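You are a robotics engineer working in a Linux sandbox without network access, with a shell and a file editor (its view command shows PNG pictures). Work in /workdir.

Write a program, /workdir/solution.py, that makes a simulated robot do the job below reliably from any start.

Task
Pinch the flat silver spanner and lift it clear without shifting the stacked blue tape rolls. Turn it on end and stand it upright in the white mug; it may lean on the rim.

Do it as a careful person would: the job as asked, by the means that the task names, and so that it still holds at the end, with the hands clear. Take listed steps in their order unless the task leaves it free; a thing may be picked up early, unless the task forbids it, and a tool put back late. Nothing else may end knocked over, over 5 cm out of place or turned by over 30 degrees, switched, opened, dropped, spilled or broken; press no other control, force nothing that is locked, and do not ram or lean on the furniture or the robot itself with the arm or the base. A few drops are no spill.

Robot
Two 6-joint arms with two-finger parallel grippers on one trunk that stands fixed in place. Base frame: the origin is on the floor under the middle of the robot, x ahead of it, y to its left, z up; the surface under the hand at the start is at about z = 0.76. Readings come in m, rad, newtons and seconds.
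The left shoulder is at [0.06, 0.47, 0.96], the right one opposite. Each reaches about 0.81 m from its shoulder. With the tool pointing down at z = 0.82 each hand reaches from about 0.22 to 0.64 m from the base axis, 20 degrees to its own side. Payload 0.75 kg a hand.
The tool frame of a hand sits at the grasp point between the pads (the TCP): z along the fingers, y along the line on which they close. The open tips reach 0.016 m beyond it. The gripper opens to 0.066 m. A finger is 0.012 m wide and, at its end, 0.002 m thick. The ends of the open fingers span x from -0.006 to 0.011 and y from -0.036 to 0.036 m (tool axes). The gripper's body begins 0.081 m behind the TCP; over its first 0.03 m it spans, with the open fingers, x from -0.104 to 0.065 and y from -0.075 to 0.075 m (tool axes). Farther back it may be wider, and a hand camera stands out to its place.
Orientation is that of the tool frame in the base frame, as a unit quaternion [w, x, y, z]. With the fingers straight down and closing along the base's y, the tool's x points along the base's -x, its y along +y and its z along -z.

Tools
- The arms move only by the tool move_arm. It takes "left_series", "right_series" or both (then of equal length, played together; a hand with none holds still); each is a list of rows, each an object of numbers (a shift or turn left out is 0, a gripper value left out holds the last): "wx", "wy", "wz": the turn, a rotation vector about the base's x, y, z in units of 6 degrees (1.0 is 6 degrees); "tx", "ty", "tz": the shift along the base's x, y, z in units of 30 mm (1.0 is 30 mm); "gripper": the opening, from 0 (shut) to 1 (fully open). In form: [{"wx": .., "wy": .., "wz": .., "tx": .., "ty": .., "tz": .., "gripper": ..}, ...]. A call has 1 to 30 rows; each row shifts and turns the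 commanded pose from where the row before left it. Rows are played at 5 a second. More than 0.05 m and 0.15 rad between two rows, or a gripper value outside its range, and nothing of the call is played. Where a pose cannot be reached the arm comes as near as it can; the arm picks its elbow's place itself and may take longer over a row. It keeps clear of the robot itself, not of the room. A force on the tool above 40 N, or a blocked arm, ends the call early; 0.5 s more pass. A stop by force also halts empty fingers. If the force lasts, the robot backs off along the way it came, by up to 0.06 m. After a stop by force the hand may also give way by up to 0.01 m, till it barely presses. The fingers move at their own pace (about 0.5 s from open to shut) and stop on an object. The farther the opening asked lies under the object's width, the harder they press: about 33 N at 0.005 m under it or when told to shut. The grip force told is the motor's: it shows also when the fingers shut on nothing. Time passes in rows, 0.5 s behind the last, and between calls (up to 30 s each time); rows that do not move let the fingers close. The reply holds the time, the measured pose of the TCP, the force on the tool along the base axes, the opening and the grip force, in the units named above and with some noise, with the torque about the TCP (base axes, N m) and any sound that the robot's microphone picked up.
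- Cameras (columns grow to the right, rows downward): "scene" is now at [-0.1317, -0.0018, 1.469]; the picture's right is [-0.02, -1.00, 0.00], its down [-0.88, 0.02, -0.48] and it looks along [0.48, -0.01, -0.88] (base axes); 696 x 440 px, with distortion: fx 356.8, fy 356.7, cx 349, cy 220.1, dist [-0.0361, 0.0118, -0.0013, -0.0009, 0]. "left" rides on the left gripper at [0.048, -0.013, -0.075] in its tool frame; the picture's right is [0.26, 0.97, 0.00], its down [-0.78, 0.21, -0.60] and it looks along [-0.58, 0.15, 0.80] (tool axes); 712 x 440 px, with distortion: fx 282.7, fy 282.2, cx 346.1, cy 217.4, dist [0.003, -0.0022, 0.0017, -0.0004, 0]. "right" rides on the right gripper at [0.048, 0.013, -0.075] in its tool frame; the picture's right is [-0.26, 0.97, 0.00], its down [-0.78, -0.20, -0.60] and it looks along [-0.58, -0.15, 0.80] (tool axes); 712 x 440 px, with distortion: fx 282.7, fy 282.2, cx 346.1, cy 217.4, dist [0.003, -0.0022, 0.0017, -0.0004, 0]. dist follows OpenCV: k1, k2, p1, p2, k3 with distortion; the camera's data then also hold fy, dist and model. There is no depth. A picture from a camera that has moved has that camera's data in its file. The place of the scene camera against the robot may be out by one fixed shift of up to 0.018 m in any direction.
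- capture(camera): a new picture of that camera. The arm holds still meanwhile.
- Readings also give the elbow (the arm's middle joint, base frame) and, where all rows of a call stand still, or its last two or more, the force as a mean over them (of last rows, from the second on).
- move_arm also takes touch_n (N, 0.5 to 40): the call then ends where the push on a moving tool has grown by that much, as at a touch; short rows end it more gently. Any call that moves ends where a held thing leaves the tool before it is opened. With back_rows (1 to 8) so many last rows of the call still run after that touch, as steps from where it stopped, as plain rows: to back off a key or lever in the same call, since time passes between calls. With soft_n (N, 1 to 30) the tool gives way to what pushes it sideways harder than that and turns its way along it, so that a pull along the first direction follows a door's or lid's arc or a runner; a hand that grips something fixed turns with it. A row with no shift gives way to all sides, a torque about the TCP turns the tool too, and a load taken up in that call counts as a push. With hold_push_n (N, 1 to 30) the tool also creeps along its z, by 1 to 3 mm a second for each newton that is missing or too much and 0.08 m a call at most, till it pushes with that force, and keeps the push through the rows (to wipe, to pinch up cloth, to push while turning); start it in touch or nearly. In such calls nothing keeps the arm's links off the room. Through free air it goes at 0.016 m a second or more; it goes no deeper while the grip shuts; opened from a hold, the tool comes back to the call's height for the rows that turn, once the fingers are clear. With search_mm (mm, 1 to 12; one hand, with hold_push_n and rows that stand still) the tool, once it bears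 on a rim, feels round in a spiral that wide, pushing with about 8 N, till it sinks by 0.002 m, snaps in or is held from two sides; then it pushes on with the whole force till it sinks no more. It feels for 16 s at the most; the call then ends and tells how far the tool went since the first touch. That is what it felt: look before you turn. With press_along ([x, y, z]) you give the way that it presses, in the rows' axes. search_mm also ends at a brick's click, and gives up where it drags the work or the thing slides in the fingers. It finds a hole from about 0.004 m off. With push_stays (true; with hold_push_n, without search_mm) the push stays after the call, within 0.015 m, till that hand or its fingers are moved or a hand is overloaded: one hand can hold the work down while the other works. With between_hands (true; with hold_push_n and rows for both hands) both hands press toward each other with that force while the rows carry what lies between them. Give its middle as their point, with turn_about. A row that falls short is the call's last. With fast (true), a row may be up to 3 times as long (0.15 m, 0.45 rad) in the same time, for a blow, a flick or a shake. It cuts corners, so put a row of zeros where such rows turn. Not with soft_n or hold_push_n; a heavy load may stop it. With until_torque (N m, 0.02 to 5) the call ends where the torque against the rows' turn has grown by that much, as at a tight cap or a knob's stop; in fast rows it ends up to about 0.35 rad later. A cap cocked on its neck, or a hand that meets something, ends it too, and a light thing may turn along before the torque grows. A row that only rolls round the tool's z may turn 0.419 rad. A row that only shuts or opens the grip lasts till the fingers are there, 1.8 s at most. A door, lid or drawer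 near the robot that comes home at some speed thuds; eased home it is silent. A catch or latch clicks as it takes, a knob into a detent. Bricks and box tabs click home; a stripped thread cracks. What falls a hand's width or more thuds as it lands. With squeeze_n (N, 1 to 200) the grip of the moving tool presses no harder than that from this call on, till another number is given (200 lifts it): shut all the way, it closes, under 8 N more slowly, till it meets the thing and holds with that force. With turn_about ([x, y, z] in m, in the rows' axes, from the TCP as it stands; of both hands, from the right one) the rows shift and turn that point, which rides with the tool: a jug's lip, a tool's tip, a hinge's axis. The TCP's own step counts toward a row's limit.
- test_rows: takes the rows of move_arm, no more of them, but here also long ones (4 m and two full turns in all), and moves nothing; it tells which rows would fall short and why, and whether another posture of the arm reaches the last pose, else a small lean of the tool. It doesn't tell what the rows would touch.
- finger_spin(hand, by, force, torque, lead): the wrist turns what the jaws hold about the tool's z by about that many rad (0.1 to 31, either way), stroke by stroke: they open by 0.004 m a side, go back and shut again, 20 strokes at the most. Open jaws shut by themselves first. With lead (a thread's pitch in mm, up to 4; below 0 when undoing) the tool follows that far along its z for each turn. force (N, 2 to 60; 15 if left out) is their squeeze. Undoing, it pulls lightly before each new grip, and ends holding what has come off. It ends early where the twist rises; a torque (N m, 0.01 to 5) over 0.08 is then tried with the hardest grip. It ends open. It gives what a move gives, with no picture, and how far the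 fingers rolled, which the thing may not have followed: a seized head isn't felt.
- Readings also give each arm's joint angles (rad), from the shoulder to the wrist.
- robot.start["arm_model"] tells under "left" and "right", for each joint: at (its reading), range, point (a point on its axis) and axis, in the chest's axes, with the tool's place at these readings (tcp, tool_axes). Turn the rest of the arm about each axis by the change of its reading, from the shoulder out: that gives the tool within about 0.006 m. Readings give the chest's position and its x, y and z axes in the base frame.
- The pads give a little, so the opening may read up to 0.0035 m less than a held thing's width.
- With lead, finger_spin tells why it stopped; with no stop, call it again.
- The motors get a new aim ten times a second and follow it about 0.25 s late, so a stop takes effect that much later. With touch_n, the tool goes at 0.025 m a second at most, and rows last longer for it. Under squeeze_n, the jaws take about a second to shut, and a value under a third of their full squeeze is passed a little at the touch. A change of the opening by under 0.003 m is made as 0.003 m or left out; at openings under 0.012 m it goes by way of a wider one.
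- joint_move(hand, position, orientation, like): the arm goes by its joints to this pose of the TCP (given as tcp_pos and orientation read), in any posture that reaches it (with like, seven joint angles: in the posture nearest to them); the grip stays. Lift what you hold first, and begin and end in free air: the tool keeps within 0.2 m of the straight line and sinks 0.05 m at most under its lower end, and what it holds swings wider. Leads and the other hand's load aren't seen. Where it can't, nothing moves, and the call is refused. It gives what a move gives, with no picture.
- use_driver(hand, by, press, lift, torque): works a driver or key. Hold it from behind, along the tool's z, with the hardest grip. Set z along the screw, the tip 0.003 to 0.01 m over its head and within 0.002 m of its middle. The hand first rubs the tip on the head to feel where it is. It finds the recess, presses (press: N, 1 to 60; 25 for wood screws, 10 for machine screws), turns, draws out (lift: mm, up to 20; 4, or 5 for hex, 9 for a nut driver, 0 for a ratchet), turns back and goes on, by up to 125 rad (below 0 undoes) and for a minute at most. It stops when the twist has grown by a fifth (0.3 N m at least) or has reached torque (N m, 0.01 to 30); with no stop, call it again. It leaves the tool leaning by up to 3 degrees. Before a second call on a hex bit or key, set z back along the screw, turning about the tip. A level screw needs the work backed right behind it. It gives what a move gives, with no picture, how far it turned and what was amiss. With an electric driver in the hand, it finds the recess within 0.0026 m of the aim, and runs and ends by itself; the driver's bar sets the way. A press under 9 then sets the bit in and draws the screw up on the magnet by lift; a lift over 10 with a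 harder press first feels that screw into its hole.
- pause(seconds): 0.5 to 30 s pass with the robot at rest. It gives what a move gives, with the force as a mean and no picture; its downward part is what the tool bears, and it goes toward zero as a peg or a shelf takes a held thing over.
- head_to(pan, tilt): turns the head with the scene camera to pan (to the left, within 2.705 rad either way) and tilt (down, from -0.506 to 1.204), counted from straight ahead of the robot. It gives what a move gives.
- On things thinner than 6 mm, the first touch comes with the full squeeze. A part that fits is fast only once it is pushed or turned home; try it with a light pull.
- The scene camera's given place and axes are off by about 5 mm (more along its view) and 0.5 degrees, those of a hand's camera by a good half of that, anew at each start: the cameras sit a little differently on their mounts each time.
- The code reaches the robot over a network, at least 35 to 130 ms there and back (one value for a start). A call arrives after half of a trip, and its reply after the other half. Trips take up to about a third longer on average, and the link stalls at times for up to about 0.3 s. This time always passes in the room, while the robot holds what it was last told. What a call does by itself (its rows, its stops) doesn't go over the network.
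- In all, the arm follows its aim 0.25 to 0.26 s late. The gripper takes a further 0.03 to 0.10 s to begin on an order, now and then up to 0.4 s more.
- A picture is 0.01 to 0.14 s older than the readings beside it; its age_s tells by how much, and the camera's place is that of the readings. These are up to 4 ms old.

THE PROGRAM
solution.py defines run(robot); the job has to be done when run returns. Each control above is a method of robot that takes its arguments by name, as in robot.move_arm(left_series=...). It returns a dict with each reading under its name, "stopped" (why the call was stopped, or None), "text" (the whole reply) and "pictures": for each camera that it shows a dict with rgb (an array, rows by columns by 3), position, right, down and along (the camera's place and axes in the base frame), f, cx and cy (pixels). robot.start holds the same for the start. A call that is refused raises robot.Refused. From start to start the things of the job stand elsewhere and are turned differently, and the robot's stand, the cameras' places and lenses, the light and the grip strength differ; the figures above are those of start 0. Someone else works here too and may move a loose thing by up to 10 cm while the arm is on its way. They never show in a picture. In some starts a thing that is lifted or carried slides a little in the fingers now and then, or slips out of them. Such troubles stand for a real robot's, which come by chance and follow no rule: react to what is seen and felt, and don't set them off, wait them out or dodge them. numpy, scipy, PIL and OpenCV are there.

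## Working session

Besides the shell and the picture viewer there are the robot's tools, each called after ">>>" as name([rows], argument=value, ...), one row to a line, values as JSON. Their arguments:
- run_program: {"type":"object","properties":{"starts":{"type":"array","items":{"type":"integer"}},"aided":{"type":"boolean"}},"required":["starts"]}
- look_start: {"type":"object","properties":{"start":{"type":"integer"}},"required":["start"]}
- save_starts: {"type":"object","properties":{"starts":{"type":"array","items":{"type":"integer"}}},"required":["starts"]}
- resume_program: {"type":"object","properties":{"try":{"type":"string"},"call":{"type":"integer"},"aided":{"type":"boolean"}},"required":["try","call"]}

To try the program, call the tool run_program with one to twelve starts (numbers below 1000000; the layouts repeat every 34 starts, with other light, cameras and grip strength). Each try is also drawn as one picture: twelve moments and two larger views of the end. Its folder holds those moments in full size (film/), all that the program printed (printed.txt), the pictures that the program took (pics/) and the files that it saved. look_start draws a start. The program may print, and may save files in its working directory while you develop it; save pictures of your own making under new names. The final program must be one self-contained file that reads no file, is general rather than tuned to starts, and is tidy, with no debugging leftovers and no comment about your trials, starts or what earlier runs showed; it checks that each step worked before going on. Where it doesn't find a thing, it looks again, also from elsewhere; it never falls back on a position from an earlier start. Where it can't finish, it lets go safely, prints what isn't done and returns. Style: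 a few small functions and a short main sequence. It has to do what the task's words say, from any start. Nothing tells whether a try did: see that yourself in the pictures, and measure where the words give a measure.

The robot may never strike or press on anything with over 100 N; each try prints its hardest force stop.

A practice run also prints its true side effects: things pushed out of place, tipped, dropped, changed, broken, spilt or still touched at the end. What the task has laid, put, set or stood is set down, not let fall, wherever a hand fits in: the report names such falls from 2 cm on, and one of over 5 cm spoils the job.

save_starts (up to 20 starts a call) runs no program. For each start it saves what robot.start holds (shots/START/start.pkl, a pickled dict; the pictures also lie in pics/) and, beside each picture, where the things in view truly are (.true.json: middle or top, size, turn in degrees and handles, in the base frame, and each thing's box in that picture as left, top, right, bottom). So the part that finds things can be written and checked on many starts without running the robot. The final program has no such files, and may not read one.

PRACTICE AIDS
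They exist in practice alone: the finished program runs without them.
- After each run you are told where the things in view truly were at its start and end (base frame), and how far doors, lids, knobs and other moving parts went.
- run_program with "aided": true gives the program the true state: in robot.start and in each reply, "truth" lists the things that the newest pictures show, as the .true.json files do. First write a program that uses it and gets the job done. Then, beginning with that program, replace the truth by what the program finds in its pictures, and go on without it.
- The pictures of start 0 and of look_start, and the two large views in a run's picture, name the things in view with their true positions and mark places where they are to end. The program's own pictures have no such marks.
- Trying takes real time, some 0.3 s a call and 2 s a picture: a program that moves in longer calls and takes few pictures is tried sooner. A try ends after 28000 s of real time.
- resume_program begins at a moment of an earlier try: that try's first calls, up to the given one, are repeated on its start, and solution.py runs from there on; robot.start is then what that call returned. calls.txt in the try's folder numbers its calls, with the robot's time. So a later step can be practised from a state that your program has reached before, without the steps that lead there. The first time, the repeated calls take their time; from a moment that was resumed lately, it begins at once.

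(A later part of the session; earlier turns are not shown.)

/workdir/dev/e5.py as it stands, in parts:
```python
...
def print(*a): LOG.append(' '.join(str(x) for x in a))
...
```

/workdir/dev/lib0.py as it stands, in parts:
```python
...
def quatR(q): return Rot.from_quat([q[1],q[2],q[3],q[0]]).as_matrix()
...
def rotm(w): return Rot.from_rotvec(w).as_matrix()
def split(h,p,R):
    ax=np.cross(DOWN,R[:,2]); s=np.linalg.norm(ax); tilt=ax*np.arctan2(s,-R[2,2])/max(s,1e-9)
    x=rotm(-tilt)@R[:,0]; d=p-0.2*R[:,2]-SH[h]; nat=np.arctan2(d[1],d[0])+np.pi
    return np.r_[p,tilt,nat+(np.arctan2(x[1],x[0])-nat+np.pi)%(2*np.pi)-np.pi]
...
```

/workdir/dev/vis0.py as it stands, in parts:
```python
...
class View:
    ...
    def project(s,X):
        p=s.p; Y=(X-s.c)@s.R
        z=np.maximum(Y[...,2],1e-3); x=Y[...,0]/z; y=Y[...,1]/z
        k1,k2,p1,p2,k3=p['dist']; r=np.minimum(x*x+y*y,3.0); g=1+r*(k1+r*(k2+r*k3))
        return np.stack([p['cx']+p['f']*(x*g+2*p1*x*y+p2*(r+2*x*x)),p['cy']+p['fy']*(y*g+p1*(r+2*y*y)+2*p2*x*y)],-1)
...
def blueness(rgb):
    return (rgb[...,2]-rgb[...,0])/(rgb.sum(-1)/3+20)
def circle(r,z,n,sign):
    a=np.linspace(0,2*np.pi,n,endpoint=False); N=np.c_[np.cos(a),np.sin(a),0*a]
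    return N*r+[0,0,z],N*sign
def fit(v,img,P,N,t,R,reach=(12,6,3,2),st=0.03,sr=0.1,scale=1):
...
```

>>> run_program(starts=[5,6,7,8,9,10], aided=true)

```text
start 5: the program ran to its end; ended at 55 s after 75 calls; force stops 1, the hardest at 40 N; side effects: none; picture: runs/012_start5/film.png
truly, at the start (base frame, m): 14 mm spanner middle [0.38, 0.12, 0.812], turned -90.0 degrees; mug top [0.4, -0.1, 0.767], turned -90.0 degrees; mug middle [0.4, -0.118, 0.807], turned -90.0 degrees; masking tape middle [0.38, 0.12, 0.797], turned -90.0 degrees; masking tape middle [0.38, 0.12, 0.772], turned -90.0 degrees; test box switch middle [0.509, 0.1, 0.812], turned to -12.0 degrees (shut -12.0, open 12.0); black test button middle [0.54, 0.122, 0.812], slid to -0.0 (shut 0.0, open 0.002); red reset button middle [0.54, 0.083, 0.812], slid to -0.0 (shut 0.0, open 0.002); front test outlet middle [0.517, 0.033, 0.801], slid to -0.0 (shut 0.0, open 0.0); power strip cord middle [0.568, -0.18, 0.772]; twist tie middle [0.578, -0.187, 0.776]; cross screwdriver middle [0.5, 0.32, 0.775], turned -96.0 degrees; rear test outlet middle [0.571, 0.033, 0.801], slid to -0.0 (shut 0.0, open 0.0); power strip switch middle [0.584, -0.332, 0.8], turned to -12.0 degrees (shut -12.0, open 12.0); steel washer middle [0.58, 0.22, 0.761], turned -33.0 degrees; number 4 strip outlet middle [0.56, -0.368, 0.789], slid to -0.0 (shut 0.0, open 0.0)
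truly, at the end (base frame, m): 14 mm spanner middle [0.43, -0.145, 0.818], turned -42.0 degrees; mug top [0.378, -0.074, 0.767], turned -75.0 degrees; mug middle [0.382, -0.092, 0.807], turned -75.0 degrees; front test outlet middle [0.517, 0.033, 0.801], slid to -0.0 (shut 0.0, open 0.0); masking tape middle [0.384, 0.127, 0.797], turned -89.0 degrees; masking tape middle [0.38, 0.12, 0.772], turned -90.0 degrees; test box switch middle [0.509, 0.1, 0.812], turned to -12.0 degrees (shut -12.0, open 12.0); red reset button middle [0.54, 0.083, 0.812], slid to -0.0 (shut 0.0, open 0.002); rear test outlet middle [0.571, 0.033, 0.801], slid to -0.0 (shut 0.0, open 0.0); power strip cord middle [0.568, -0.18, 0.772]; power strip switch middle [0.584, -0.332, 0.8], turned to -12.0 degrees (shut -12.0, open 12.0); power strip plug middle [0.614, -0.29, 0.776], turned 104.0 degrees; number 4 strip outlet middle [0.56, -0.368, 0.789], slid to -0.0 (shut 0.0, open 0.0); number 1 strip outlet middle [0.618, -0.36, 0.789], slid to -0.0 (shut 0.0, open 0.0); number 5 strip outlet middle [0.571, -0.439, 0.789], slid to -0.0 (shut 0.0, open 0.0)
truly, parts that move: test box switch turns from -12 (shut) to 12 (open) degrees: -12 at the start, -12 to -12 on the way, -12 at the end; black test button slides from 0 (shut) to 2 (open) mm: -0 at the start, -0 to -0 on the way, -0 at the end; red reset button slides from 0 (shut) to 2 (open) mm: -0 at the start, -0 to -0 on the way, -0 at the end; front test outlet slides from 0 (shut) to 0 (open) mm: -0 at the start, -0 to -0 on the way, -0 at the end; rear test outlet slides from 0 (shut) to 0 (open) mm: -0 at the start, -0 to -0 on the way, -0 at the end; power strip switch turns from -12 (shut) to 12 (open) degrees: -12 at the start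, -12 to -12 on the way, -12 at the end; number 4 strip outlet slides from 0 (shut) to 0 (open) mm: -0 at the start, -0 to -0 on the way, -0 at the end; number 5 strip outlet slides from 0 (shut) to 0 (open) mm: -0 at the start, -0 to -0 on the way, -0 at the end

start 6: the program ran to its end; ended at 48 s after 67 calls; force stops 0; side effects: none; picture: runs/012_start6/film.png
truly, at the start (base frame, m): 14 mm spanner middle [0.43, 0.17, 0.812], turned -90.0 degrees; mug top [0.45, -0.05, 0.767], turned -90.0 degrees; masking tape middle [0.43, 0.17, 0.797], turned -90.0 degrees; masking tape middle [0.43, 0.17, 0.772], turned -90.0 degrees; mug middle [0.45, -0.068, 0.807], turned -90.0 degrees; test box switch middle [0.559, 0.15, 0.812], turned to -12.0 degrees (shut -12.0, open 12.0); black test button middle [0.59, 0.172, 0.812], slid to -0.0 (shut 0.0, open 0.002); red reset button middle [0.59, 0.133, 0.812], slid to -0.0 (shut 0.0, open 0.002); front test outlet middle [0.567, 0.083, 0.801], slid to -0.0 (shut 0.0, open 0.0); cross screwdriver middle [0.55, 0.37, 0.775], turned -96.0 degrees; rear test outlet middle [0.621, 0.083, 0.801], slid to -0.0 (shut 0.0, open 0.0); steel washer middle [0.63, 0.27, 0.761], turned -33.0 degrees; power strip cord middle [0.618, -0.13, 0.772]; twist tie middle [0.628, -0.137, 0.776]; steel nut middle [0.65, 0.34, 0.764], turned -59.0 degrees; steel nut middle [0.675, 0.3, 0.764], turned -33.0 degrees
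truly, at the end (base frame, m): 14 mm spanner middle [0.472, -0.057, 0.843], turned 157.0 degrees; mug middle [0.453, -0.065, 0.807], turned -84.0 degrees; masking tape middle [0.43, 0.17, 0.797], turned -90.0 degrees; front test outlet middle [0.567, 0.083, 0.801], slid to -0.0 (shut 0.0, open 0.0); test box switch middle [0.559, 0.15, 0.812], turned to -12.0 degrees (shut -12.0, open 12.0); red reset button middle [0.59, 0.133, 0.812], slid to -0.0 (shut 0.0, open 0.002); rear test outlet middle [0.621, 0.083, 0.801], slid to -0.0 (shut 0.0, open 0.0); black test button middle [0.59, 0.172, 0.812], slid to -0.0 (shut 0.0, open 0.002); power strip cord middle [0.618, -0.13, 0.772]; twist tie middle [0.628, -0.137, 0.776]; power strip switch middle [0.634, -0.282, 0.8], turned to -12.0 degrees (shut -12.0, open 12.0); power strip plug middle [0.664, -0.24, 0.776], turned 104.0 degrees; steel washer middle [0.63, 0.27, 0.761], turned -33.0 degrees; number 4 strip outlet middle [0.61, -0.318, 0.789], slid to -0.0 (shut 0.0, open 0.0); number 1 strip outlet middle [0.668, -0.31, 0.789], slid to -0.0 (shut 0.0, open 0.0)
truly, parts that move: test box switch turns from -12 (shut) to 12 (open) degrees: -12 at the start, -12 to -12 on the way, -12 at the end; black test button slides from 0 (shut) to 2 (open) mm: -0 at the start, -0 to -0 on the way, -0 at the end; red reset button slides from 0 (shut) to 2 (open) mm: -0 at the start, -0 to -0 on the way, -0 at the end; front test outlet slides from 0 (shut) to 0 (open) mm: -0 at the start, -0 to -0 on the way, -0 at the end; rear test outlet slides from 0 (shut) to 0 (open) mm: -0 at the start, -0 to -0 on the way, -0 at the end; power strip switch turns from -12 (shut) to 12 (open) degrees: -12 at the start, -12 to -12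 on the way, -12 at the end; number 4 strip outlet slides from 0 (shut) to 0 (open) mm: -0 at the start, -0 to -0 on the way, -0 at the end; number 1 strip outlet slides from 0 (shut) to 0 (open) mm: -0 at the start, -0 to -0 on the way, -0 at the end

start 7: the program ran to its end; ended at 58 s after 79 calls; force stops 0; side effects: none; picture: runs/012_start7/film.png
truly, at the start (base frame, m): 14 mm spanner middle [0.38, 0.07, 0.812], turned -90.0 degrees; mug top [0.4, -0.15, 0.767], turned -90.0 degrees; masking tape middle [0.38, 0.07, 0.797], turned -90.0 degrees; mug middle [0.4, -0.168, 0.807], turned -90.0 degrees; masking tape middle [0.38, 0.07, 0.772], turned -90.0 degrees; test box switch middle [0.509, 0.05, 0.812], turned to -12.0 degrees (shut -12.0, open 12.0); black test button middle [0.54, 0.072, 0.812], slid to -0.0 (shut 0.0, open 0.002); red reset button middle [0.54, 0.033, 0.812], slid to -0.0 (shut 0.0, open 0.002); front test outlet middle [0.517, -0.017, 0.801], slid to -0.0 (shut 0.0, open 0.0); cross screwdriver middle [0.5, 0.27, 0.775], turned -96.0 degrees; rear test outlet middle [0.571, -0.017, 0.801], slid to -0.0 (shut 0.0, open 0.0); power strip cord middle [0.568, -0.23, 0.772]; steel washer middle [0.58, 0.17, 0.761], turned -33.0 degrees; twist tie middle [0.578, -0.237, 0.776]; steel nut middle [0.6, 0.24, 0.764], turned -59.0 degrees; steel nut middle [0.625, 0.2, 0.764], turned -33.0 degrees
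truly, at the end (base frame, m): 14 mm spanner middle [0.423, -0.157, 0.843], turned 157.0 degrees; mug middle [0.402, -0.166, 0.807], turned -86.0 degrees; masking tape middle [0.38, 0.07, 0.797], turned -90.0 degrees; front test outlet middle [0.517, -0.017, 0.801], slid to -0.0 (shut 0.0, open 0.0); masking tape middle [0.38, 0.07, 0.772], turned -90.0 degrees; test box switch middle [0.509, 0.05, 0.812], turned to -12.0 degrees (shut -12.0, open 12.0); red reset button middle [0.54, 0.033, 0.812], slid to -0.0 (shut 0.0, open 0.002); rear test outlet middle [0.571, -0.017, 0.801], slid to -0.0 (shut 0.0, open 0.0); power strip cord middle [0.568, -0.23, 0.772]; twist tie middle [0.578, -0.237, 0.776]; power strip switch middle [0.584, -0.382, 0.8], turned to -12.0 degrees (shut -12.0, open 12.0); power strip plug middle [0.614, -0.34, 0.776], turned 104.0 degrees; steel washer middle [0.58, 0.17, 0.761], turned -33.0 degrees; number 4 strip outlet middle [0.56, -0.418, 0.789], slid to -0.0 (shut 0.0, open 0.0); number 1 strip outlet middle [0.618, -0.41, 0.789], slid to -0.0 (shut 0.0, open 0.0); cross screwdriver middle [0.5, 0.27, 0.775], turned -96.0 degrees
truly, parts that move: test box switch turns from -12 (shut) to 12 (open) degrees: -12 at the start, -12 to -12 on the way, -12 at the end; black test button slides from 0 (shut) to 2 (open) mm: -0 at the start, -0 to -0 on the way, -0 at the end; red reset button slides from 0 (shut) to 2 (open) mm: -0 at the start, -0 to -0 on the way, -0 at the end; front test outlet slides from 0 (shut) to 0 (open) mm: -0 at the start, -0 to -0 on the way, -0 at the end; rear test outlet slides from 0 (shut) to 0 (open) mm: -0 at the start, -0 to -0 on the way, -0 at the end; number 4 strip outlet slides from 0 (shut) to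 0 (open) mm: -0 at the start, -0 to -0 on the way, -0 at the end; power strip switch turns from -12 (shut) to 12 (open) degrees: -12 at the start, -12 to -12 on the way, -12 at the end; number 1 strip outlet slides from 0 (shut) to 0 (open) mm: -0 at the start, -0 to -0 on the way, -0 at the end

start 8: the program ran to its end; ended at 47 s after 65 calls; force stops 0; side effects: none; picture: runs/012_start8/film.png
truly, at the start (base frame, m): 14 mm spanner middle [0.38, 0.12, 0.812], turned -90.0 degrees; masking tape middle [0.38, 0.12, 0.797], turned -90.0 degrees; masking tape middle [0.38, 0.12, 0.772], turned -90.0 degrees; test box switch middle [0.509, 0.1, 0.812], turned to -12.0 degrees (shut -12.0, open 12.0); mug middle [0.4, -0.118, 0.807], turned -90.0 degrees; cross screwdriver middle [0.5, 0.32, 0.775], turned -96.0 degrees; front test outlet middle [0.517, 0.033, 0.801], slid to -0.0 (shut 0.0, open 0.0); steel washer middle [0.58, 0.22, 0.761], turned -33.0 degrees; rear test outlet middle [0.571, 0.033, 0.801], slid to -0.0 (shut 0.0, open 0.0); steel nut middle [0.6, 0.29, 0.764], turned -59.0 degrees; steel nut middle [0.625, 0.25, 0.764], turned -33.0 degrees; steel washer middle [0.635, 0.32, 0.761], turned -81.0 degrees; power strip cord middle [0.568, -0.18, 0.772]; twist tie middle [0.578, -0.187, 0.776]; marker pen middle [0.58, 0.45, 0.769], turned -10.0 degrees; power strip switch middle [0.585, -0.332, 0.8], turned to -12.0 degrees (shut -12.0, open 12.0)
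truly, at the end (base frame, m): 14 mm spanner middle [0.416, -0.114, 0.843], turned 143.0 degrees; mug top [0.399, -0.098, 0.767], turned -89.0 degrees; mug middle [0.399, -0.116, 0.807], turned -89.0 degrees; masking tape middle [0.38, 0.12, 0.797], turned -90.0 degrees; front test outlet middle [0.517, 0.033, 0.801], slid to -0.0 (shut 0.0, open 0.0); masking tape middle [0.38, 0.12, 0.772], turned -90.0 degrees; test box switch middle [0.509, 0.1, 0.812], turned to -12.0 degrees (shut -12.0, open 12.0); red reset button middle [0.54, 0.083, 0.812], slid to -0.0 (shut 0.0, open 0.002); rear test outlet middle [0.571, 0.033, 0.801], slid to -0.0 (shut 0.0, open 0.0); power strip cord middle [0.568, -0.18, 0.772]; twist tie middle [0.578, -0.187, 0.776]; power strip switch middle [0.585, -0.332, 0.8], turned to -12.0 degrees (shut -12.0, open 12.0); power strip plug middle [0.615, -0.29, 0.776], turned 104.0 degrees; steel washer middle [0.58, 0.22, 0.761], turned -33.0 degrees; number 4 strip outlet middle [0.56, -0.368, 0.789], slid to -0.0 (shut 0.0, open 0.0); number 1 strip outlet middle [0.618, -0.36, 0.789], slid to -0.0 (shut 0.0, open 0.0)
truly, parts that move: test box switch turns from -12 (shut) to 12 (open) degrees: -12 at the start, -12 to -12 on the way, -12 at the end; front test outlet slides from 0 (shut) to 0 (open) mm: -0 at the start, -0 to -0 on the way, -0 at the end; rear test outlet slides from 0 (shut) to 0 (open) mm: -0 at the start, -0 to -0 on the way, -0 at the end; power strip switch turns from -12 (shut) to 12 (open) degrees: -12 at the start, -12 to -12 on the way, -12 at the end; number 4 strip outlet slides from 0 (shut) to 0 (open) mm: -0 at the start, -0 to -0 on the way, -0 at the end; number 5 strip outlet slides from 0 (shut)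 to 0 (open) mm: -0 at the start, -0 to -0 on the way, -0 at the end; black test button slides from 0 (shut) to 2 (open) mm: -0 at the start, -0 to -0 on the way, -0 at the end; red reset button slides from 0 (shut) to 2 (open) mm: -0 at the start, -0 to -0 on the way, -0 at the end

start 9: the program ran to its end; ended at 41 s after 52 calls; force stops 0; side effects: spare spanner is still touched; picture: runs/012_start9/film.png
truly, at the start (base frame, m): 14 mm spanner middle [0.38, 0.12, 0.812], turned -90.0 degrees; mug top [0.4, -0.1, 0.767], turned -90.0 degrees; masking tape middle [0.38, 0.12, 0.797], turned -90.0 degrees; mug middle [0.4, -0.118, 0.807], turned -90.0 degrees; masking tape middle [0.38, 0.12, 0.772], turned -90.0 degrees; test box switch middle [0.509, 0.1, 0.812], turned to -12.0 degrees (shut -12.0, open 12.0); black test button middle [0.54, 0.122, 0.812], slid to -0.0 (shut 0.0, open 0.002); front test outlet middle [0.517, 0.033, 0.801], slid to -0.0 (shut 0.0, open 0.0); cross screwdriver middle [0.5, 0.32, 0.775], turned -96.0 degrees; rear test outlet middle [0.571, 0.033, 0.801], slid to -0.0 (shut 0.0, open 0.0); steel washer middle [0.58, 0.22, 0.761], turned -33.0 degrees; steel nut middle [0.6, 0.29, 0.764], turned -59.0 degrees; steel nut middle [0.625, 0.25, 0.764], turned -33.0 degrees; power strip cord middle [0.568, -0.18, 0.772]; twist tie middle [0.578, -0.187, 0.776]; steel washer middle [0.635, 0.32, 0.761], turned -81.0 degrees
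truly, at the end (base frame, m): 14 mm spanner middle [0.403, -0.103, 0.922], turned -56.0 degrees; mug top [0.399, -0.099, 0.767], turned -91.0 degrees; mug middle [0.399, -0.117, 0.807], turned -91.0 degrees; front test outlet middle [0.517, 0.033, 0.801], slid to -0.0 (shut 0.0, open 0.0); power strip cord middle [0.568, -0.18, 0.772]; twist tie middle [0.578, -0.187, 0.776]; rear test outlet middle [0.571, 0.033, 0.801], slid to -0.0 (shut 0.0, open 0.0); masking tape middle [0.38, 0.12, 0.797], turned -90.0 degrees; masking tape middle [0.38, 0.12, 0.772], turned -90.0 degrees; power strip switch middle [0.585, -0.332, 0.8], turned to -12.0 degrees (shut -12.0, open 12.0); power strip plug middle [0.615, -0.29, 0.776], turned 104.0 degrees; number 4 strip outlet middle [0.56, -0.368, 0.789], slid to -0.0 (shut 0.0, open 0.0); number 1 strip outlet middle [0.618, -0.36, 0.789], slid to -0.0 (shut 0.0, open 0.0); arched light green piece of webbing middle [0.765, -0.265, 0.88], its own corners [[0.702, -0.217, 0.869], [0.797, -0.23, 0.862], [0.746, -0.346, 0.892], [0.733, -0.325, 0.892]], 100% lying open; number 5 strip outlet middle [0.571, -0.439, 0.789], slid to -0.0 (shut 0.0, open 0.0); power strip middle [0.599, -0.431, 0.779], turned -82.0 degrees
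truly, parts that move: test box switch turns from -12 (shut) to 12 (open) degrees: -12 at the start, -12 to -12 on the way, -12 at the end; black test button slides from 0 (shut) to 2 (open) mm: -0 at the start, -0 to -0 on the way, -0 at the end; front test outlet slides from 0 (shut) to 0 (open) mm: -0 at the start, -0 to -0 on the way, -0 at the end; rear test outlet slides from 0 (shut) to 0 (open) mm: -0 at the start, -0 to -0 on the way, -0 at the end; number 4 strip outlet slides from 0 (shut) to 0 (open) mm: -0 at the start, -0 to -0 on the way, -0 at the end; red reset button slides from 0 (shut) to 2 (open) mm: -0 at the start, -0 to -0 on the way, -0 at the end; number 5 strip outlet slides from 0 (shut) to 0 (open) mm: -0 at the start, -0 to -0 on the way, -0 at the end; power strip switch turns from -12 (shut) to 12 (open) degrees: -12 at the start, -12 to -12 on the way, -12 at the end
EXC KeyError('lost')

start 10: the program ran to its end; ended at 61 s after 84 calls; force stops 0; side effects: none; picture: runs/012_start10/film.png
truly, at the start (base frame, m): 14 mm spanner middle [0.38, 0.02, 0.812], turned -90.0 degrees; mug top [0.4, -0.2, 0.767], turned -90.0 degrees; mug middle [0.4, -0.218, 0.807], turned -90.0 degrees; masking tape middle [0.38, 0.02, 0.797], turned -90.0 degrees; masking tape middle [0.38, 0.02, 0.772], turned -90.0 degrees; test box switch middle [0.509, 0.0, 0.812], turned to -12.0 degrees (shut -12.0, open 12.0); black test button middle [0.54, 0.022, 0.812], slid to -0.0 (shut 0.0, open 0.002); power strip cord middle [0.568, -0.28, 0.772]; twist tie middle [0.578, -0.287, 0.776]; red reset button middle [0.54, -0.017, 0.812], slid to -0.0 (shut 0.0, open 0.002); power strip switch middle [0.585, -0.432, 0.8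], turned to -12.0 degrees (shut -12.0, open 12.0); front test outlet middle [0.517, -0.067, 0.801], slid to -0.0 (shut 0.0, open 0.0); number 4 strip outlet middle [0.56, -0.468, 0.789], slid to -0.0 (shut 0.0, open 0.0); cross screwdriver middle [0.5, 0.22, 0.775], turned -96.0 degrees; power strip plug middle [0.615, -0.39, 0.776], turned 104.0 degrees; rear test outlet middle [0.571, -0.067, 0.801], slid to -0.0 (shut 0.0, open 0.0)
truly, at the end (base frame, m): 14 mm spanner middle [0.404, -0.223, 0.843], turned 115.0 degrees; mug middle [0.393, -0.219, 0.807], turned -98.0 degrees; masking tape middle [0.38, 0.02, 0.797], turned -90.0 degrees; front test outlet middle [0.517, -0.067, 0.801], slid to -0.0 (shut 0.0, open 0.0); masking tape middle [0.38, 0.02, 0.772], turned -90.0 degrees; test box switch middle [0.509, 0.0, 0.812], turned to -12.0 degrees (shut -12.0, open 12.0); red reset button middle [0.54, -0.017, 0.812], slid to -0.0 (shut 0.0, open 0.002); rear test outlet middle [0.571, -0.067, 0.801], slid to -0.0 (shut 0.0, open 0.0); power strip cord middle [0.568, -0.28, 0.772]; twist tie middle [0.578, -0.287, 0.776]; power strip switch middle [0.585, -0.432, 0.8], turned to -12.0 degrees (shut -12.0, open 12.0); power strip plug middle [0.615, -0.39, 0.776], turned 104.0 degrees; steel washer middle [0.58, 0.12, 0.761], turned -33.0 degrees; number 4 strip outlet middle [0.56, -0.468, 0.789], slid to -0.0 (shut 0.0, open 0.0); number 1 strip outlet middle [0.618, -0.46, 0.789], slid to -0.0 (shut 0.0, open 0.0); cross screwdriver middle [0.5, 0.22, 0.775], turned -96.0 degrees
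truly, parts that move: test box switch turns from -12 (shut) to 12 (open) degrees: -12 at the start, -12 to -12 on the way, -12 at the end; black test button slides from 0 (shut) to 2 (open) mm: -0 at the start, -0 to -0 on the way, -0 at the end; red reset button slides from 0 (shut) to 2 (open) mm: -0 at the start, -0 to -0 on the way, -0 at the end; power strip switch turns from -12 (shut) to 12 (open) degrees: -12 at the start, -12 to -12 on the way, -12 at the end; front test outlet slides from 0 (shut) to 0 (open) mm: -0 at the start, -0 to -0 on the way, -0 at the end; number 4 strip outlet slides from 0 (shut) to 0 (open) mm: -0 at the start, -0 to -0 on the way, -0 at the end; rear test outlet slides from 0 (shut) to 0 (open) mm: -0 at the start, -0 to -0 on the way, -0 at the end; number 1 strip outlet slides from 0 (shut) to 0 (open) mm: -0 at the start, -0 to -0 on the way, -0 at the end
```

```bash
cd /workdir; cat > dev/inh.py <<'E'
import sys; exec(open('dev/lib0.py').read())
np.set_printoptions(precision=0,suppress=True)
for d in sys.argv[1:]:
    last={}; print(d); o=[]
    for tag,r in pickle.load(open(d+'/log.pkl','rb')):
        last={**last,**r}
        if 'scene' in r['pictures'] and tag and 'left_tcp_pos' in last and tag not in('start','above','mid'):
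            t=[t for t in r['truth'] if 'spanner' in t['name']]
            if not t: continue
            t=t[0]; R=quatR(last['left_orientation']); p=np.array(last['left_tcp_pos'])
            y,e=np.radians([t['yaw'],t['tilt']]); a=np.array([np.cos(y)*np.cos(e),np.sin(y)*np.cos(e),-np.sin(e)])@R
            tp=[x for x in r['truth'] if 'tape' in x['name'] and x['centre'][2]>.79]
            c=((np.array(t['centre'])-p)@R*1000).round().astype(int)
            print(f"  {tag:5s} t{last['time']:3.0f} w{last['left_grip_width']*1000:5.1f} c{c[0]},{c[1]},{c[2]} al{np.degrees(np.arctan2(-a[0],a[2])):.0f} yaw{np.degrees(np.arcsin(a[1])):.0f} tilt{t['tilt']}",tp[0]['centre'][:2] if tp and tag in('low','shut','lift') else '')
E
python3 dev/inh.py runs/012_start{5,6,7,8,9,10}
```

```text
runs/012_start5
  low   t 15 w 32.9 c-9,12,-11 al75 yaw-0 tilt1 [0.384, 0.127]
  shut  t 17 w  9.9 c-10,8,-11 al75 yaw6 tilt1 [0.384, 0.127]
  lift  t 18 w  9.8 c-11,6,-12 al76 yaw5 tilt1 [0.384, 0.127]
  hold  t 21 w  9.8 c-11,6,-12 al76 yaw5 tilt1 
  hold  t 24 w  9.8 c-12,7,-12 al74 yaw5 tilt2 
  lift2 t 26 w 12.8 c-8,1,3 al23 yaw1 tilt52 
  over  t 31 w 12.8 c-12,-12,13 al59 yaw-8 tilt109 
  in148 t 36 w 12.8 c-8,-8,15 al67 yaw-7 tilt113 
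  in108 t 39 w 12.8 c-12,-13,15 al65 yaw-6 tilt112 
  in67  t 41 w 12.8 c-11,-16,14 al68 yaw-5 tilt113 
  in30  t 46 w 12.8 c-11,-17,15 al67 yaw-6 tilt113 
  in2   t 48 w 12.8 c-10,-19,15 al67 yaw-5 tilt113 
  floor t 50 w 12.8 c-10,-20,15 al69 yaw-6 tilt114 
  open  t 52 w 27.8 c-15,-8,50 al89 yaw-5 tilt133 
  end   t 55 w 65.8 c-18,-3,162 al95 yaw-5 tilt141 
runs/012_start6
  low   t 12 w 33.0 c-7,2,7 al73 yaw-0 tilt2 [0.43, 0.17]
  shut  t 14 w 12.2 c-9,0,7 al74 yaw-0 tilt1 [0.43, 0.17]
  lift  t 16 w 12.2 c-8,1,5 al74 yaw0 tilt1 [0.43, 0.17]
  hold  t 19 w 12.2 c-7,1,6 al74 yaw0 tilt1 
  hold  t 22 w 12.2 c-7,1,6 al74 yaw0 tilt1 
  lift2 t 23 w 12.2 c-7,2,5 al74 yaw1 tilt1 
  over  t 28 w 12.2 c-7,-4,9 al72 yaw1 tilt77 
  in148 t 30 w 12.2 c-7,-4,9 al72 yaw1 tilt80 
  in108 t 32 w 12.2 c-6,-4,9 al71 yaw1 tilt81 
  in67  t 34 w 12.2 c-4,-3,8 al71 yaw1 tilt81 
  in30  t 37 w 12.2 c-3,-2,9 al71 yaw1 tilt81 
  in2   t 38 w 12.2 c-3,-2,9 al70 yaw1 tilt82 
  floor t 40 w 12.2 c-3,-2,9 al72 yaw1 tilt81 
  open  t 43 w 27.4 c-7,0,35 al99 yaw-1 tilt54 
  end   t 48 w 66.0 c-17,-2,135 al97 yaw3 tilt54 
runs/012_start7
  low   t 14 w 33.0 c-13,6,-2 al74 yaw-0 tilt2 [0.38, 0.07]
  shut  t 16 w 10.6 c-13,3,-2 al73 yaw3 tilt2 [0.38, 0.07]
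  lift  t 18 w 10.6 c-13,2,-2 al73 yaw3 tilt3 [0.38, 0.07]
  hold  t 20 w 10.6 c-14,1,-2 al73 yaw3 tilt3 
  hold  t 23 w 10.6 c-14,2,-2 al74 yaw3 tilt2 
  lift2 t 25 w 10.6 c-14,1,-3 al73 yaw3 tilt2 
  over  t 30 w 10.6 c-11,-2,0 al74 yaw4 tilt73 
  in148 t 35 w 10.6 c-12,-3,1 al74 yaw4 tilt76 
  in108 t 39 w 10.6 c-12,-3,1 al74 yaw4 tilt77 
  in67  t 42 w 10.6 c-12,-3,1 al74 yaw4 tilt77 
  in30  t 47 w 10.6 c-12,-3,1 al74 yaw4 tilt76 
  in2   t 49 w 10.6 c-13,-3,2 al74 yaw4 tilt77 
  floor t 52 w 10.6 c-13,-4,0 al77 yaw4 tilt75 
  open  t 54 w 27.6 c-10,0,19 al98 yaw3 tilt54 
  end   t 57 w 65.7 c-22,-5,116 al96 yaw8 tilt54 
runs/012_start8
  low   t 12 w 32.9 c-9,-6,9 al73 yaw-0 tilt2 [0.38, 0.12]
  shut  t 14 w 12.2 c-10,0,8 al74 yaw-0 tilt1 [0.38, 0.12]
  lift  t 16 w 12.2 c-8,1,6 al74 yaw1 tilt1 [0.38, 0.12]
  hold  t 19 w 12.2 c-9,1,7 al74 yaw1 tilt1 
  hold  t 22 w 12.2 c-8,1,7 al74 yaw1 tilt1 
  lift2 t 24 w 12.2 c-7,2,7 al74 yaw1 tilt1 
  over  t 29 w 12.2 c-4,3,5 al76 yaw1 tilt72 
  in148 t 31 w 12.2 c-3,5,5 al76 yaw1 tilt76 
  in108 t 33 w 12.2 c-4,6,5 al75 yaw1 tilt77 
  in67  t 34 w 12.2 c-3,7,5 al75 yaw1 tilt77 
  in30  t 36 w 12.2 c-2,8,6 al75 yaw1 tilt77 
  in2   t 37 w 12.2 c-2,9,6 al75 yaw1 tilt77 
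  floor t 39 w 12.2 c-1,9,5 al78 yaw1 tilt75 
  open  t 42 w 27.1 c-8,9,26 al99 yaw-1 tilt54 
  end   t 47 w 66.0 c-16,12,122 al97 yaw-2 tilt54 
runs/012_start9
  low   t 13 w 33.0 c-16,0,6 al73 yaw-0 tilt2 [0.38, 0.12]
  shut  t 15 w 11.2 c-17,1,5 al74 yaw3 tilt1 [0.38, 0.12]
  lift  t 18 w 12.6 c-15,2,19 al38 yaw2 tilt37 [0.38, 0.12]
  hold  t 21 w 12.6 c-15,1,19 al38 yaw2 tilt37 
  hold  t 24 w 12.6 c-15,2,19 al38 yaw1 tilt37 
  lift2 t 25 w 12.6 c-14,1,17 al37 yaw1 tilt38 
  over  t 30 w 12.2 c-12,1,18 al48 yaw-2 tilt97 
  in148 t 33 w 12.2 c-13,1,18 al55 yaw-1 tilt100 
  in108 t 36 w 12.2 c-12,2,18 al55 yaw-1 tilt100 
  in67  t 40 w  1.4 c-21,1,12 al46 yaw0 tilt91 
  end   t 40 w  1.4 c-21,1,12 al46 yaw0 tilt91 
runs/012_start10
  low   t 12 w 32.9 c-14,1,11 al73 yaw0 tilt2 [0.38, 0.02]
  shut  t 14 w 12.6 c-15,-2,10 al72 yaw0 tilt3 [0.38, 0.02]
  lift  t 16 w 12.6 c-15,-1,9 al71 yaw-0 tilt4 [0.38, 0.02]
  hold  t 19 w 12.6 c-15,-1,10 al71 yaw-0 tilt4 
  hold  t 22 w 12.6 c-15,-1,9 al71 yaw-0 tilt4 
  lift2 t 24 w 12.6 c-16,-1,9 al71 yaw0 tilt4 
  over  t 28 w 12.6 c-16,7,6 al67 yaw-7 tilt48 
  in148 t 34 w 12.6 c-10,10,4 al75 yaw-1 tilt74 
  in108 t 38 w 12.6 c-11,10,4 al75 yaw-1 tilt74 
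  in67  t 42 w 12.6 c-11,10,4 al75 yaw-1 tilt74 
  in30  t 48 w 12.6 c-10,11,3 al75 yaw-1 tilt75 
  in2   t 52 w 11.8 c-11,13,2 al75 yaw-3 tilt74 
  floor t 55 w 12.2 c-11,13,1 al75 yaw-4 tilt74 
  open  t 57 w 28.1 c-6,19,21 al94 yaw-10 tilt54 
  end   t 61 w 65.9 c-24,27,118 al92 yaw-15 tilt54 
```

View /workdir/runs/012_start6/film.png

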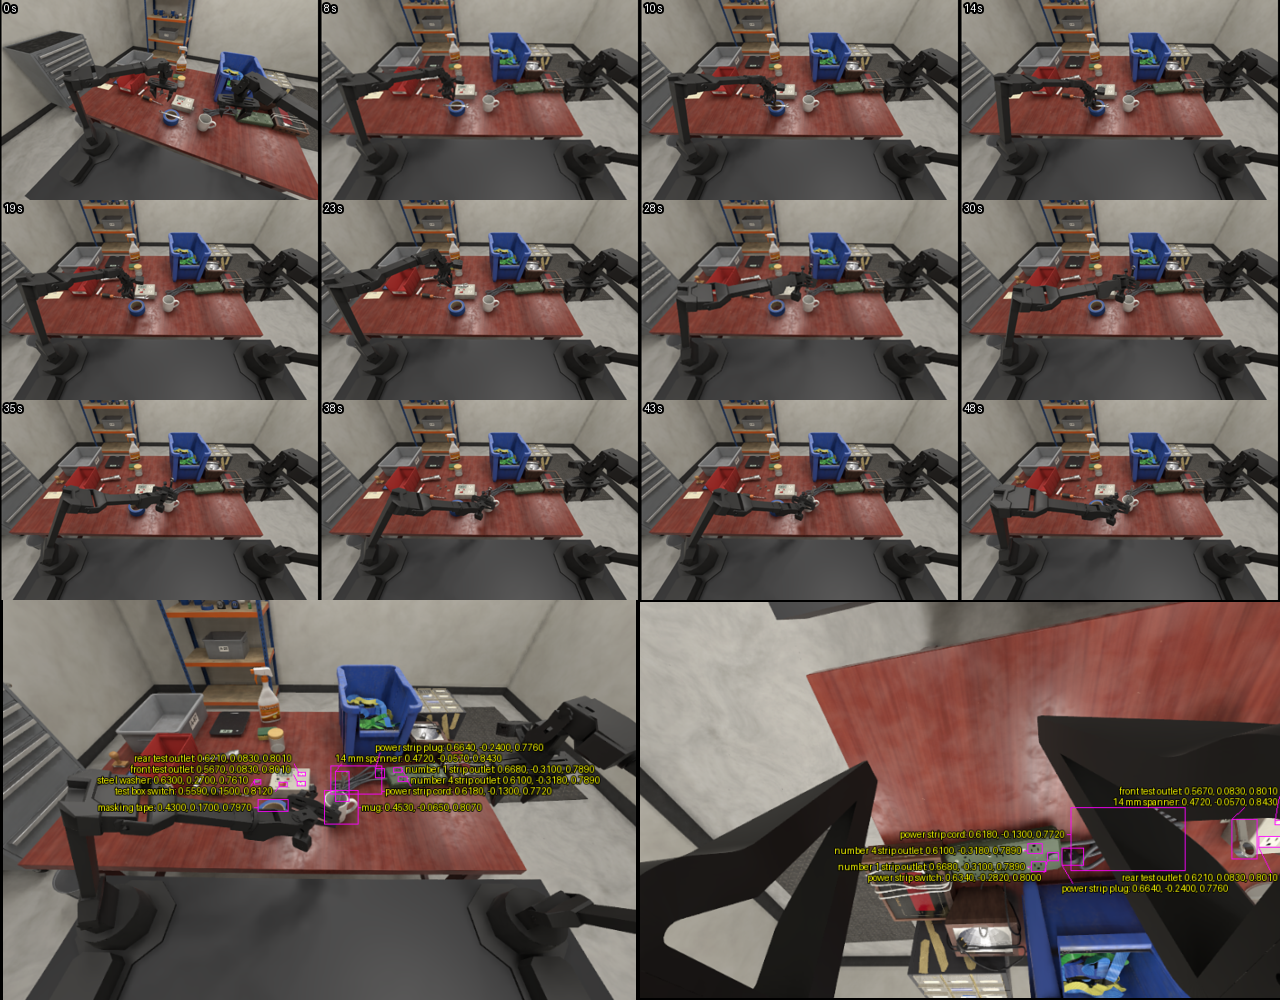

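```bash
cd /workdir; cat > dev/tagm.py <<'E'
import sys,pickle,cv2,numpy as np
out,cam,tags,crop,sc,cols=sys.argv[1:7]; x0,y0,x1,y1=map(int,crop.split(',')); sc=float(sc); cols=int(cols); ims=[]
for d in sys.argv[7:]:
    L=pickle.load(open(d+'/log.pkl','rb'))
    for tg in tags.split(','):
        r=[r for t,r in L if t==tg and cam in r['pictures']]
        im=r[0]['pictures'][cam]['rgb'][y0:y1,x0:x1] if r else np.zeros((y1-y0,x1-x0,3),np.uint8)
        im=cv2.resize((255*(im/255)**.7).astype(np.uint8)[...,::-1],None,fx=sc,fy=sc,interpolation=cv2.INTER_CUBIC if sc>1 else cv2.INTER_AREA)
        cv2.putText(im,d[5:]+' '+tg,(4,14),0,0.45,(0,255,255),1); ims.append(im)
while len(ims)%cols: ims.append(np.zeros_like(ims[0]))
cv2.imwrite(out,np.vstack([np.hstack(ims[i:i+cols]) for i in range(0,len(ims),cols)]))
E
python3 dev/tagm.py m0.png left low,shut,lift2 230,60,470,400 1.05 6 runs/012_start{5,6,7,8,9,10}
```

```text
(no output)
```

View /workdir/m0.png

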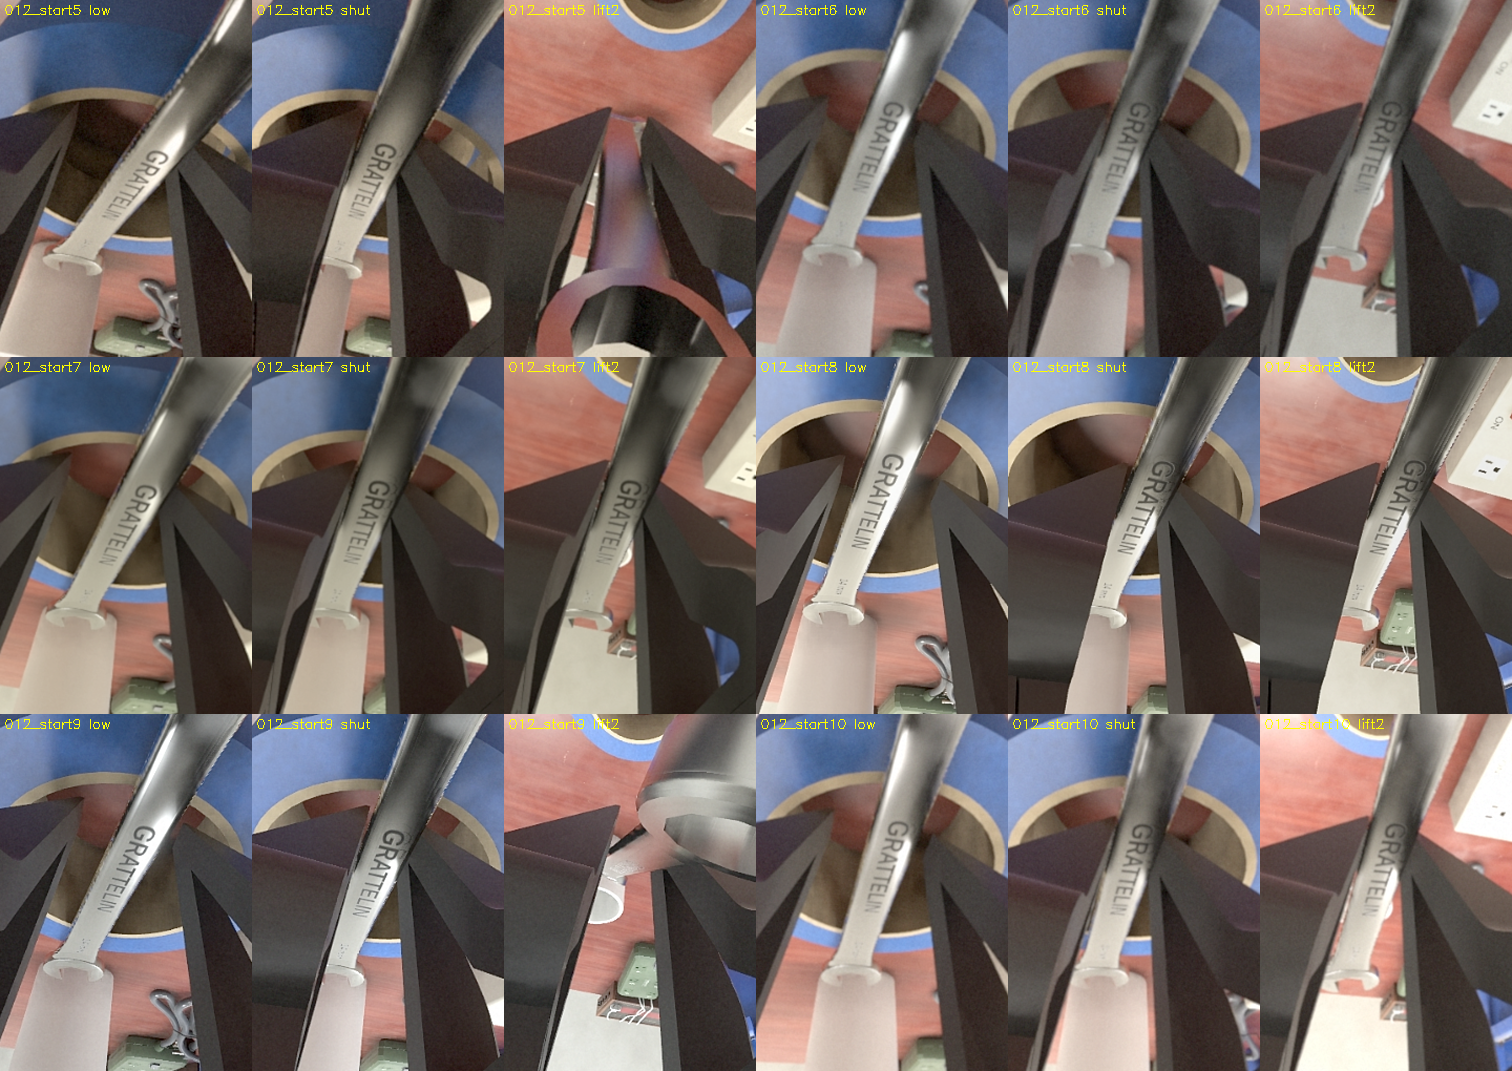

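```bash
cd /workdir; cat > dev/t4.py <<'E'
import sys; exec(open('dev/lib0.py').read()); exec(open('dev/vis0.py').read())
ims=[]
for d in ('011_start1','011_start2','011_start4'):
    L=pickle.load(open(f'runs/{d}/log.pkl','rb'))
    r=[r for t,r in L if t=='ring'][0]; v=View(r['pictures']['left'])
    sp=[t for t in r['truth'] if 'spanner' in t['name']][0]
    A=circle(0.056,0,90,1);B=circle(0.041,0,90,-1)
    t,R,q,e=fit(v,blueness(v.rgb),np.r_[A[0],B[0]],np.r_[A[1],B[1]],np.array(sp['centre']),np.eye(3),reach=(20,10,5,3,2),sr=0.1)
    R=rotm(np.cross([0,0,1],R[:,2])); print(q,e)
    if d=='011_start1':
        pass
    xs=np.arange(-.11,.11,.00015); ys=np.arange(-.025,.025,.00015)
    X=t+R[:,2]*.004+xs[None,:,None]*-R[:,1]+ys[:,None,None]*-R[:,0]
    u=v.project(X).astype(np.float32); im=cv2.remap(v.rgb,u[...,0],u[...,1],cv2.INTER_CUBIC).clip(0,255).astype(np.uint8)
    ims.append(im)
for n in (1,5):
    s=pickle.load(open(f'shots/{n}/start.pkl','rb')); v=View(s['pictures']['left'])
    import json; sp=[t for t in json.load(open(f'shots/{n}/pics/000_scene.true.json'))['things'] if 'spanner' in t['name']][0]
    t,R,q,e=fit(v,blueness(v.rgb),np.r_[A[0],B[0]],np.r_[A[1],B[1]],np.array(sp['centre']),np.eye(3),reach=(20,10,5,3,2),sr=0.1)
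    R=rotm(np.cross([0,0,1],R[:,2])); print(q,e)
    X=t+R[:,2]*.004+xs[None,:,None]*-R[:,1]+ys[:,None,None]*-R[:,0]
    u=v.project(X).astype(np.float32); ims.append(cv2.remap(v.rgb,u[...,0],u[...,1],cv2.INTER_CUBIC).clip(0,255).astype(np.uint8))
for im in ims:
    for k in np.arange(-.11,.11,.01): im[::6,int(round((k+.11)/.00015))]=(0,255,0)
    for k in np.arange(-.02,.021,.01): im[int(round((k+.025)/.00015)),::6]=(0,255,0)
cv2.imwrite('m0.png',np.vstack([ims[0],ims[1],ims[3]])[...,::-1])
E
python3 dev/t4.py
```

```text
0.8611111111111112 0.16526202256849248
0.7833333333333333 0.1447798026229442
0.8222222222222222 0.20771342931291203
0.7888888888888889 0.2472727361393199
0.2611111111111111 1.137035377753985
```

View /workdir/m0.png

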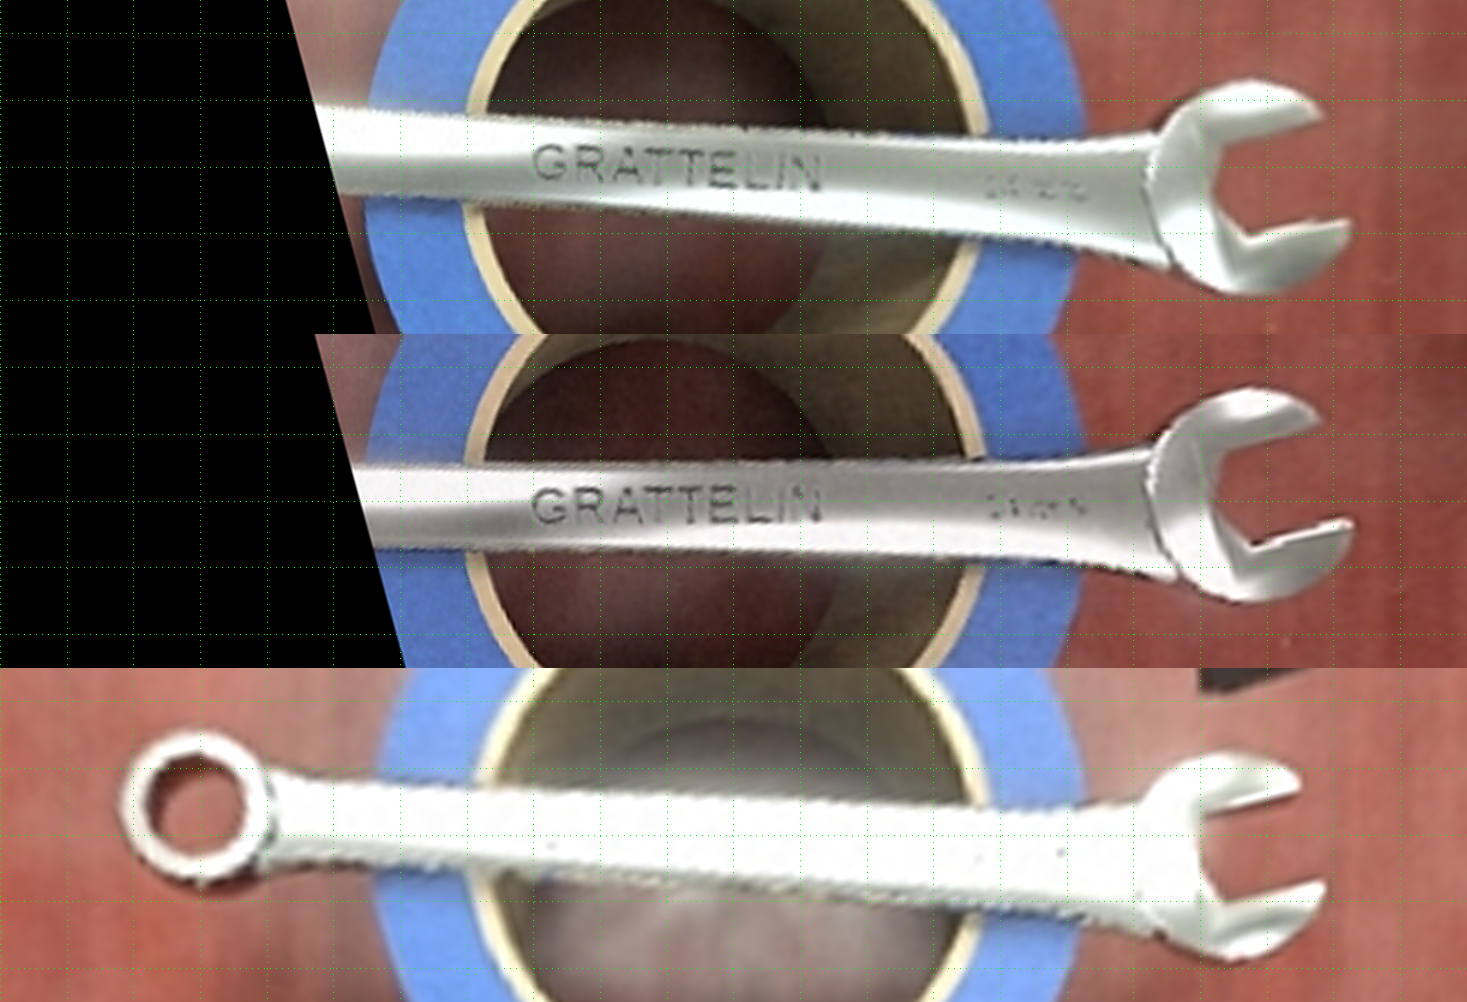

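```bash
cd /workdir; for s in 5 9 6; do grep -E "ring|goto|TR low" runs/012_start$s/mylog.txt | head -7 | cut -c1-150; echo; done; python3 dev/tagm.py m0.png left ring,mid,over,in108,floor,end 0,0,712,440 0.7 3 runs/012_start{5,8}
```

```text
  goto right it 1 err [5.2 2.2 6.4] [ 0.3 -0.1 -0. ]
  goto left it 1 err [-1.1  0.   5.3] [-0.2  1.  -0.3]
ring [0.3858 0.1221 0.8029] [ 4.6893 -3.9596  0.    ] 0.64 0.14
  goto left it 1 err [-1.9144  0.0752  0.6859] [ 0.   0.1 -0.3]
ring [0.3765 0.1159 0.8009] [ 4.267  -3.6705  0.    ] 0.56 0.23
  goto left it 4 err [-3.8097  3.5704 -6.3993] [1.  1.3 0.3]
TR low 14.8 0.0329 [0.3727 0.1315 0.7995] [[[0.385, 0.125, 0.812], -90.0, 1]] [[0.4, -0.118, 0.807]] [([0.384, 0.127, 0.797], -89.0)]

  goto right it 1 err [3.3 2.5 6.8] [ 0.7 -0.2  0.1]
  goto left it 1 err [0.8 0.6 8.2] [-0.4  0.8  0.2]
ring [0.3822 0.1239 0.8099] [-0.0659 -1.0815  0.    ] 0.62 0.22
  goto left it 2 err [-0.3115  0.8315 -2.6619] [ 0.   0.3 -0.2]
ring [0.3804 0.1247 0.81  ] [-0.0803 -1.0474  0.    ] 0.55 0.21
  goto left it 2 err [-0.6667  0.4197 -0.9639] [-0.4  0.   0.1]
TR low 13.1 0.033 [0.3797 0.1371 0.814 ] [[[0.38, 0.12, 0.812], -90.0, 2]] [[0.4, -0.118, 0.807]] [([0.38, 0.12, 0.797], -90.0)]

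  goto right it 1 err [1.6 2.6 4.9] [0.7 0.  0.1]
  goto left it 1 err [-5.5  3.8 -0.2] [ 0.2  1.6 -0.2]
ring [0.4301 0.1645 0.811 ] [-1.3097 -1.5287  0.    ] 0.81 0.21
  goto left it 2 err [ 1.5187 -0.3066 -0.2576] [-0.2 -0.1  0.2]
ring [0.429  0.1666 0.8108] [-1.1014 -1.7171  0.    ] 0.58 0.25
  goto left it 1 err [-0.5828  0.4065  1.2113] [0.  0.  0.3]
TR low 11.9 0.033 [0.4284 0.179  0.817 ] [[[0.43, 0.17, 0.812], -90.0, 2]] [[0.45, -0.068, 0.807]] [([0.43, 0.17, 0.797], -90.0)]
```

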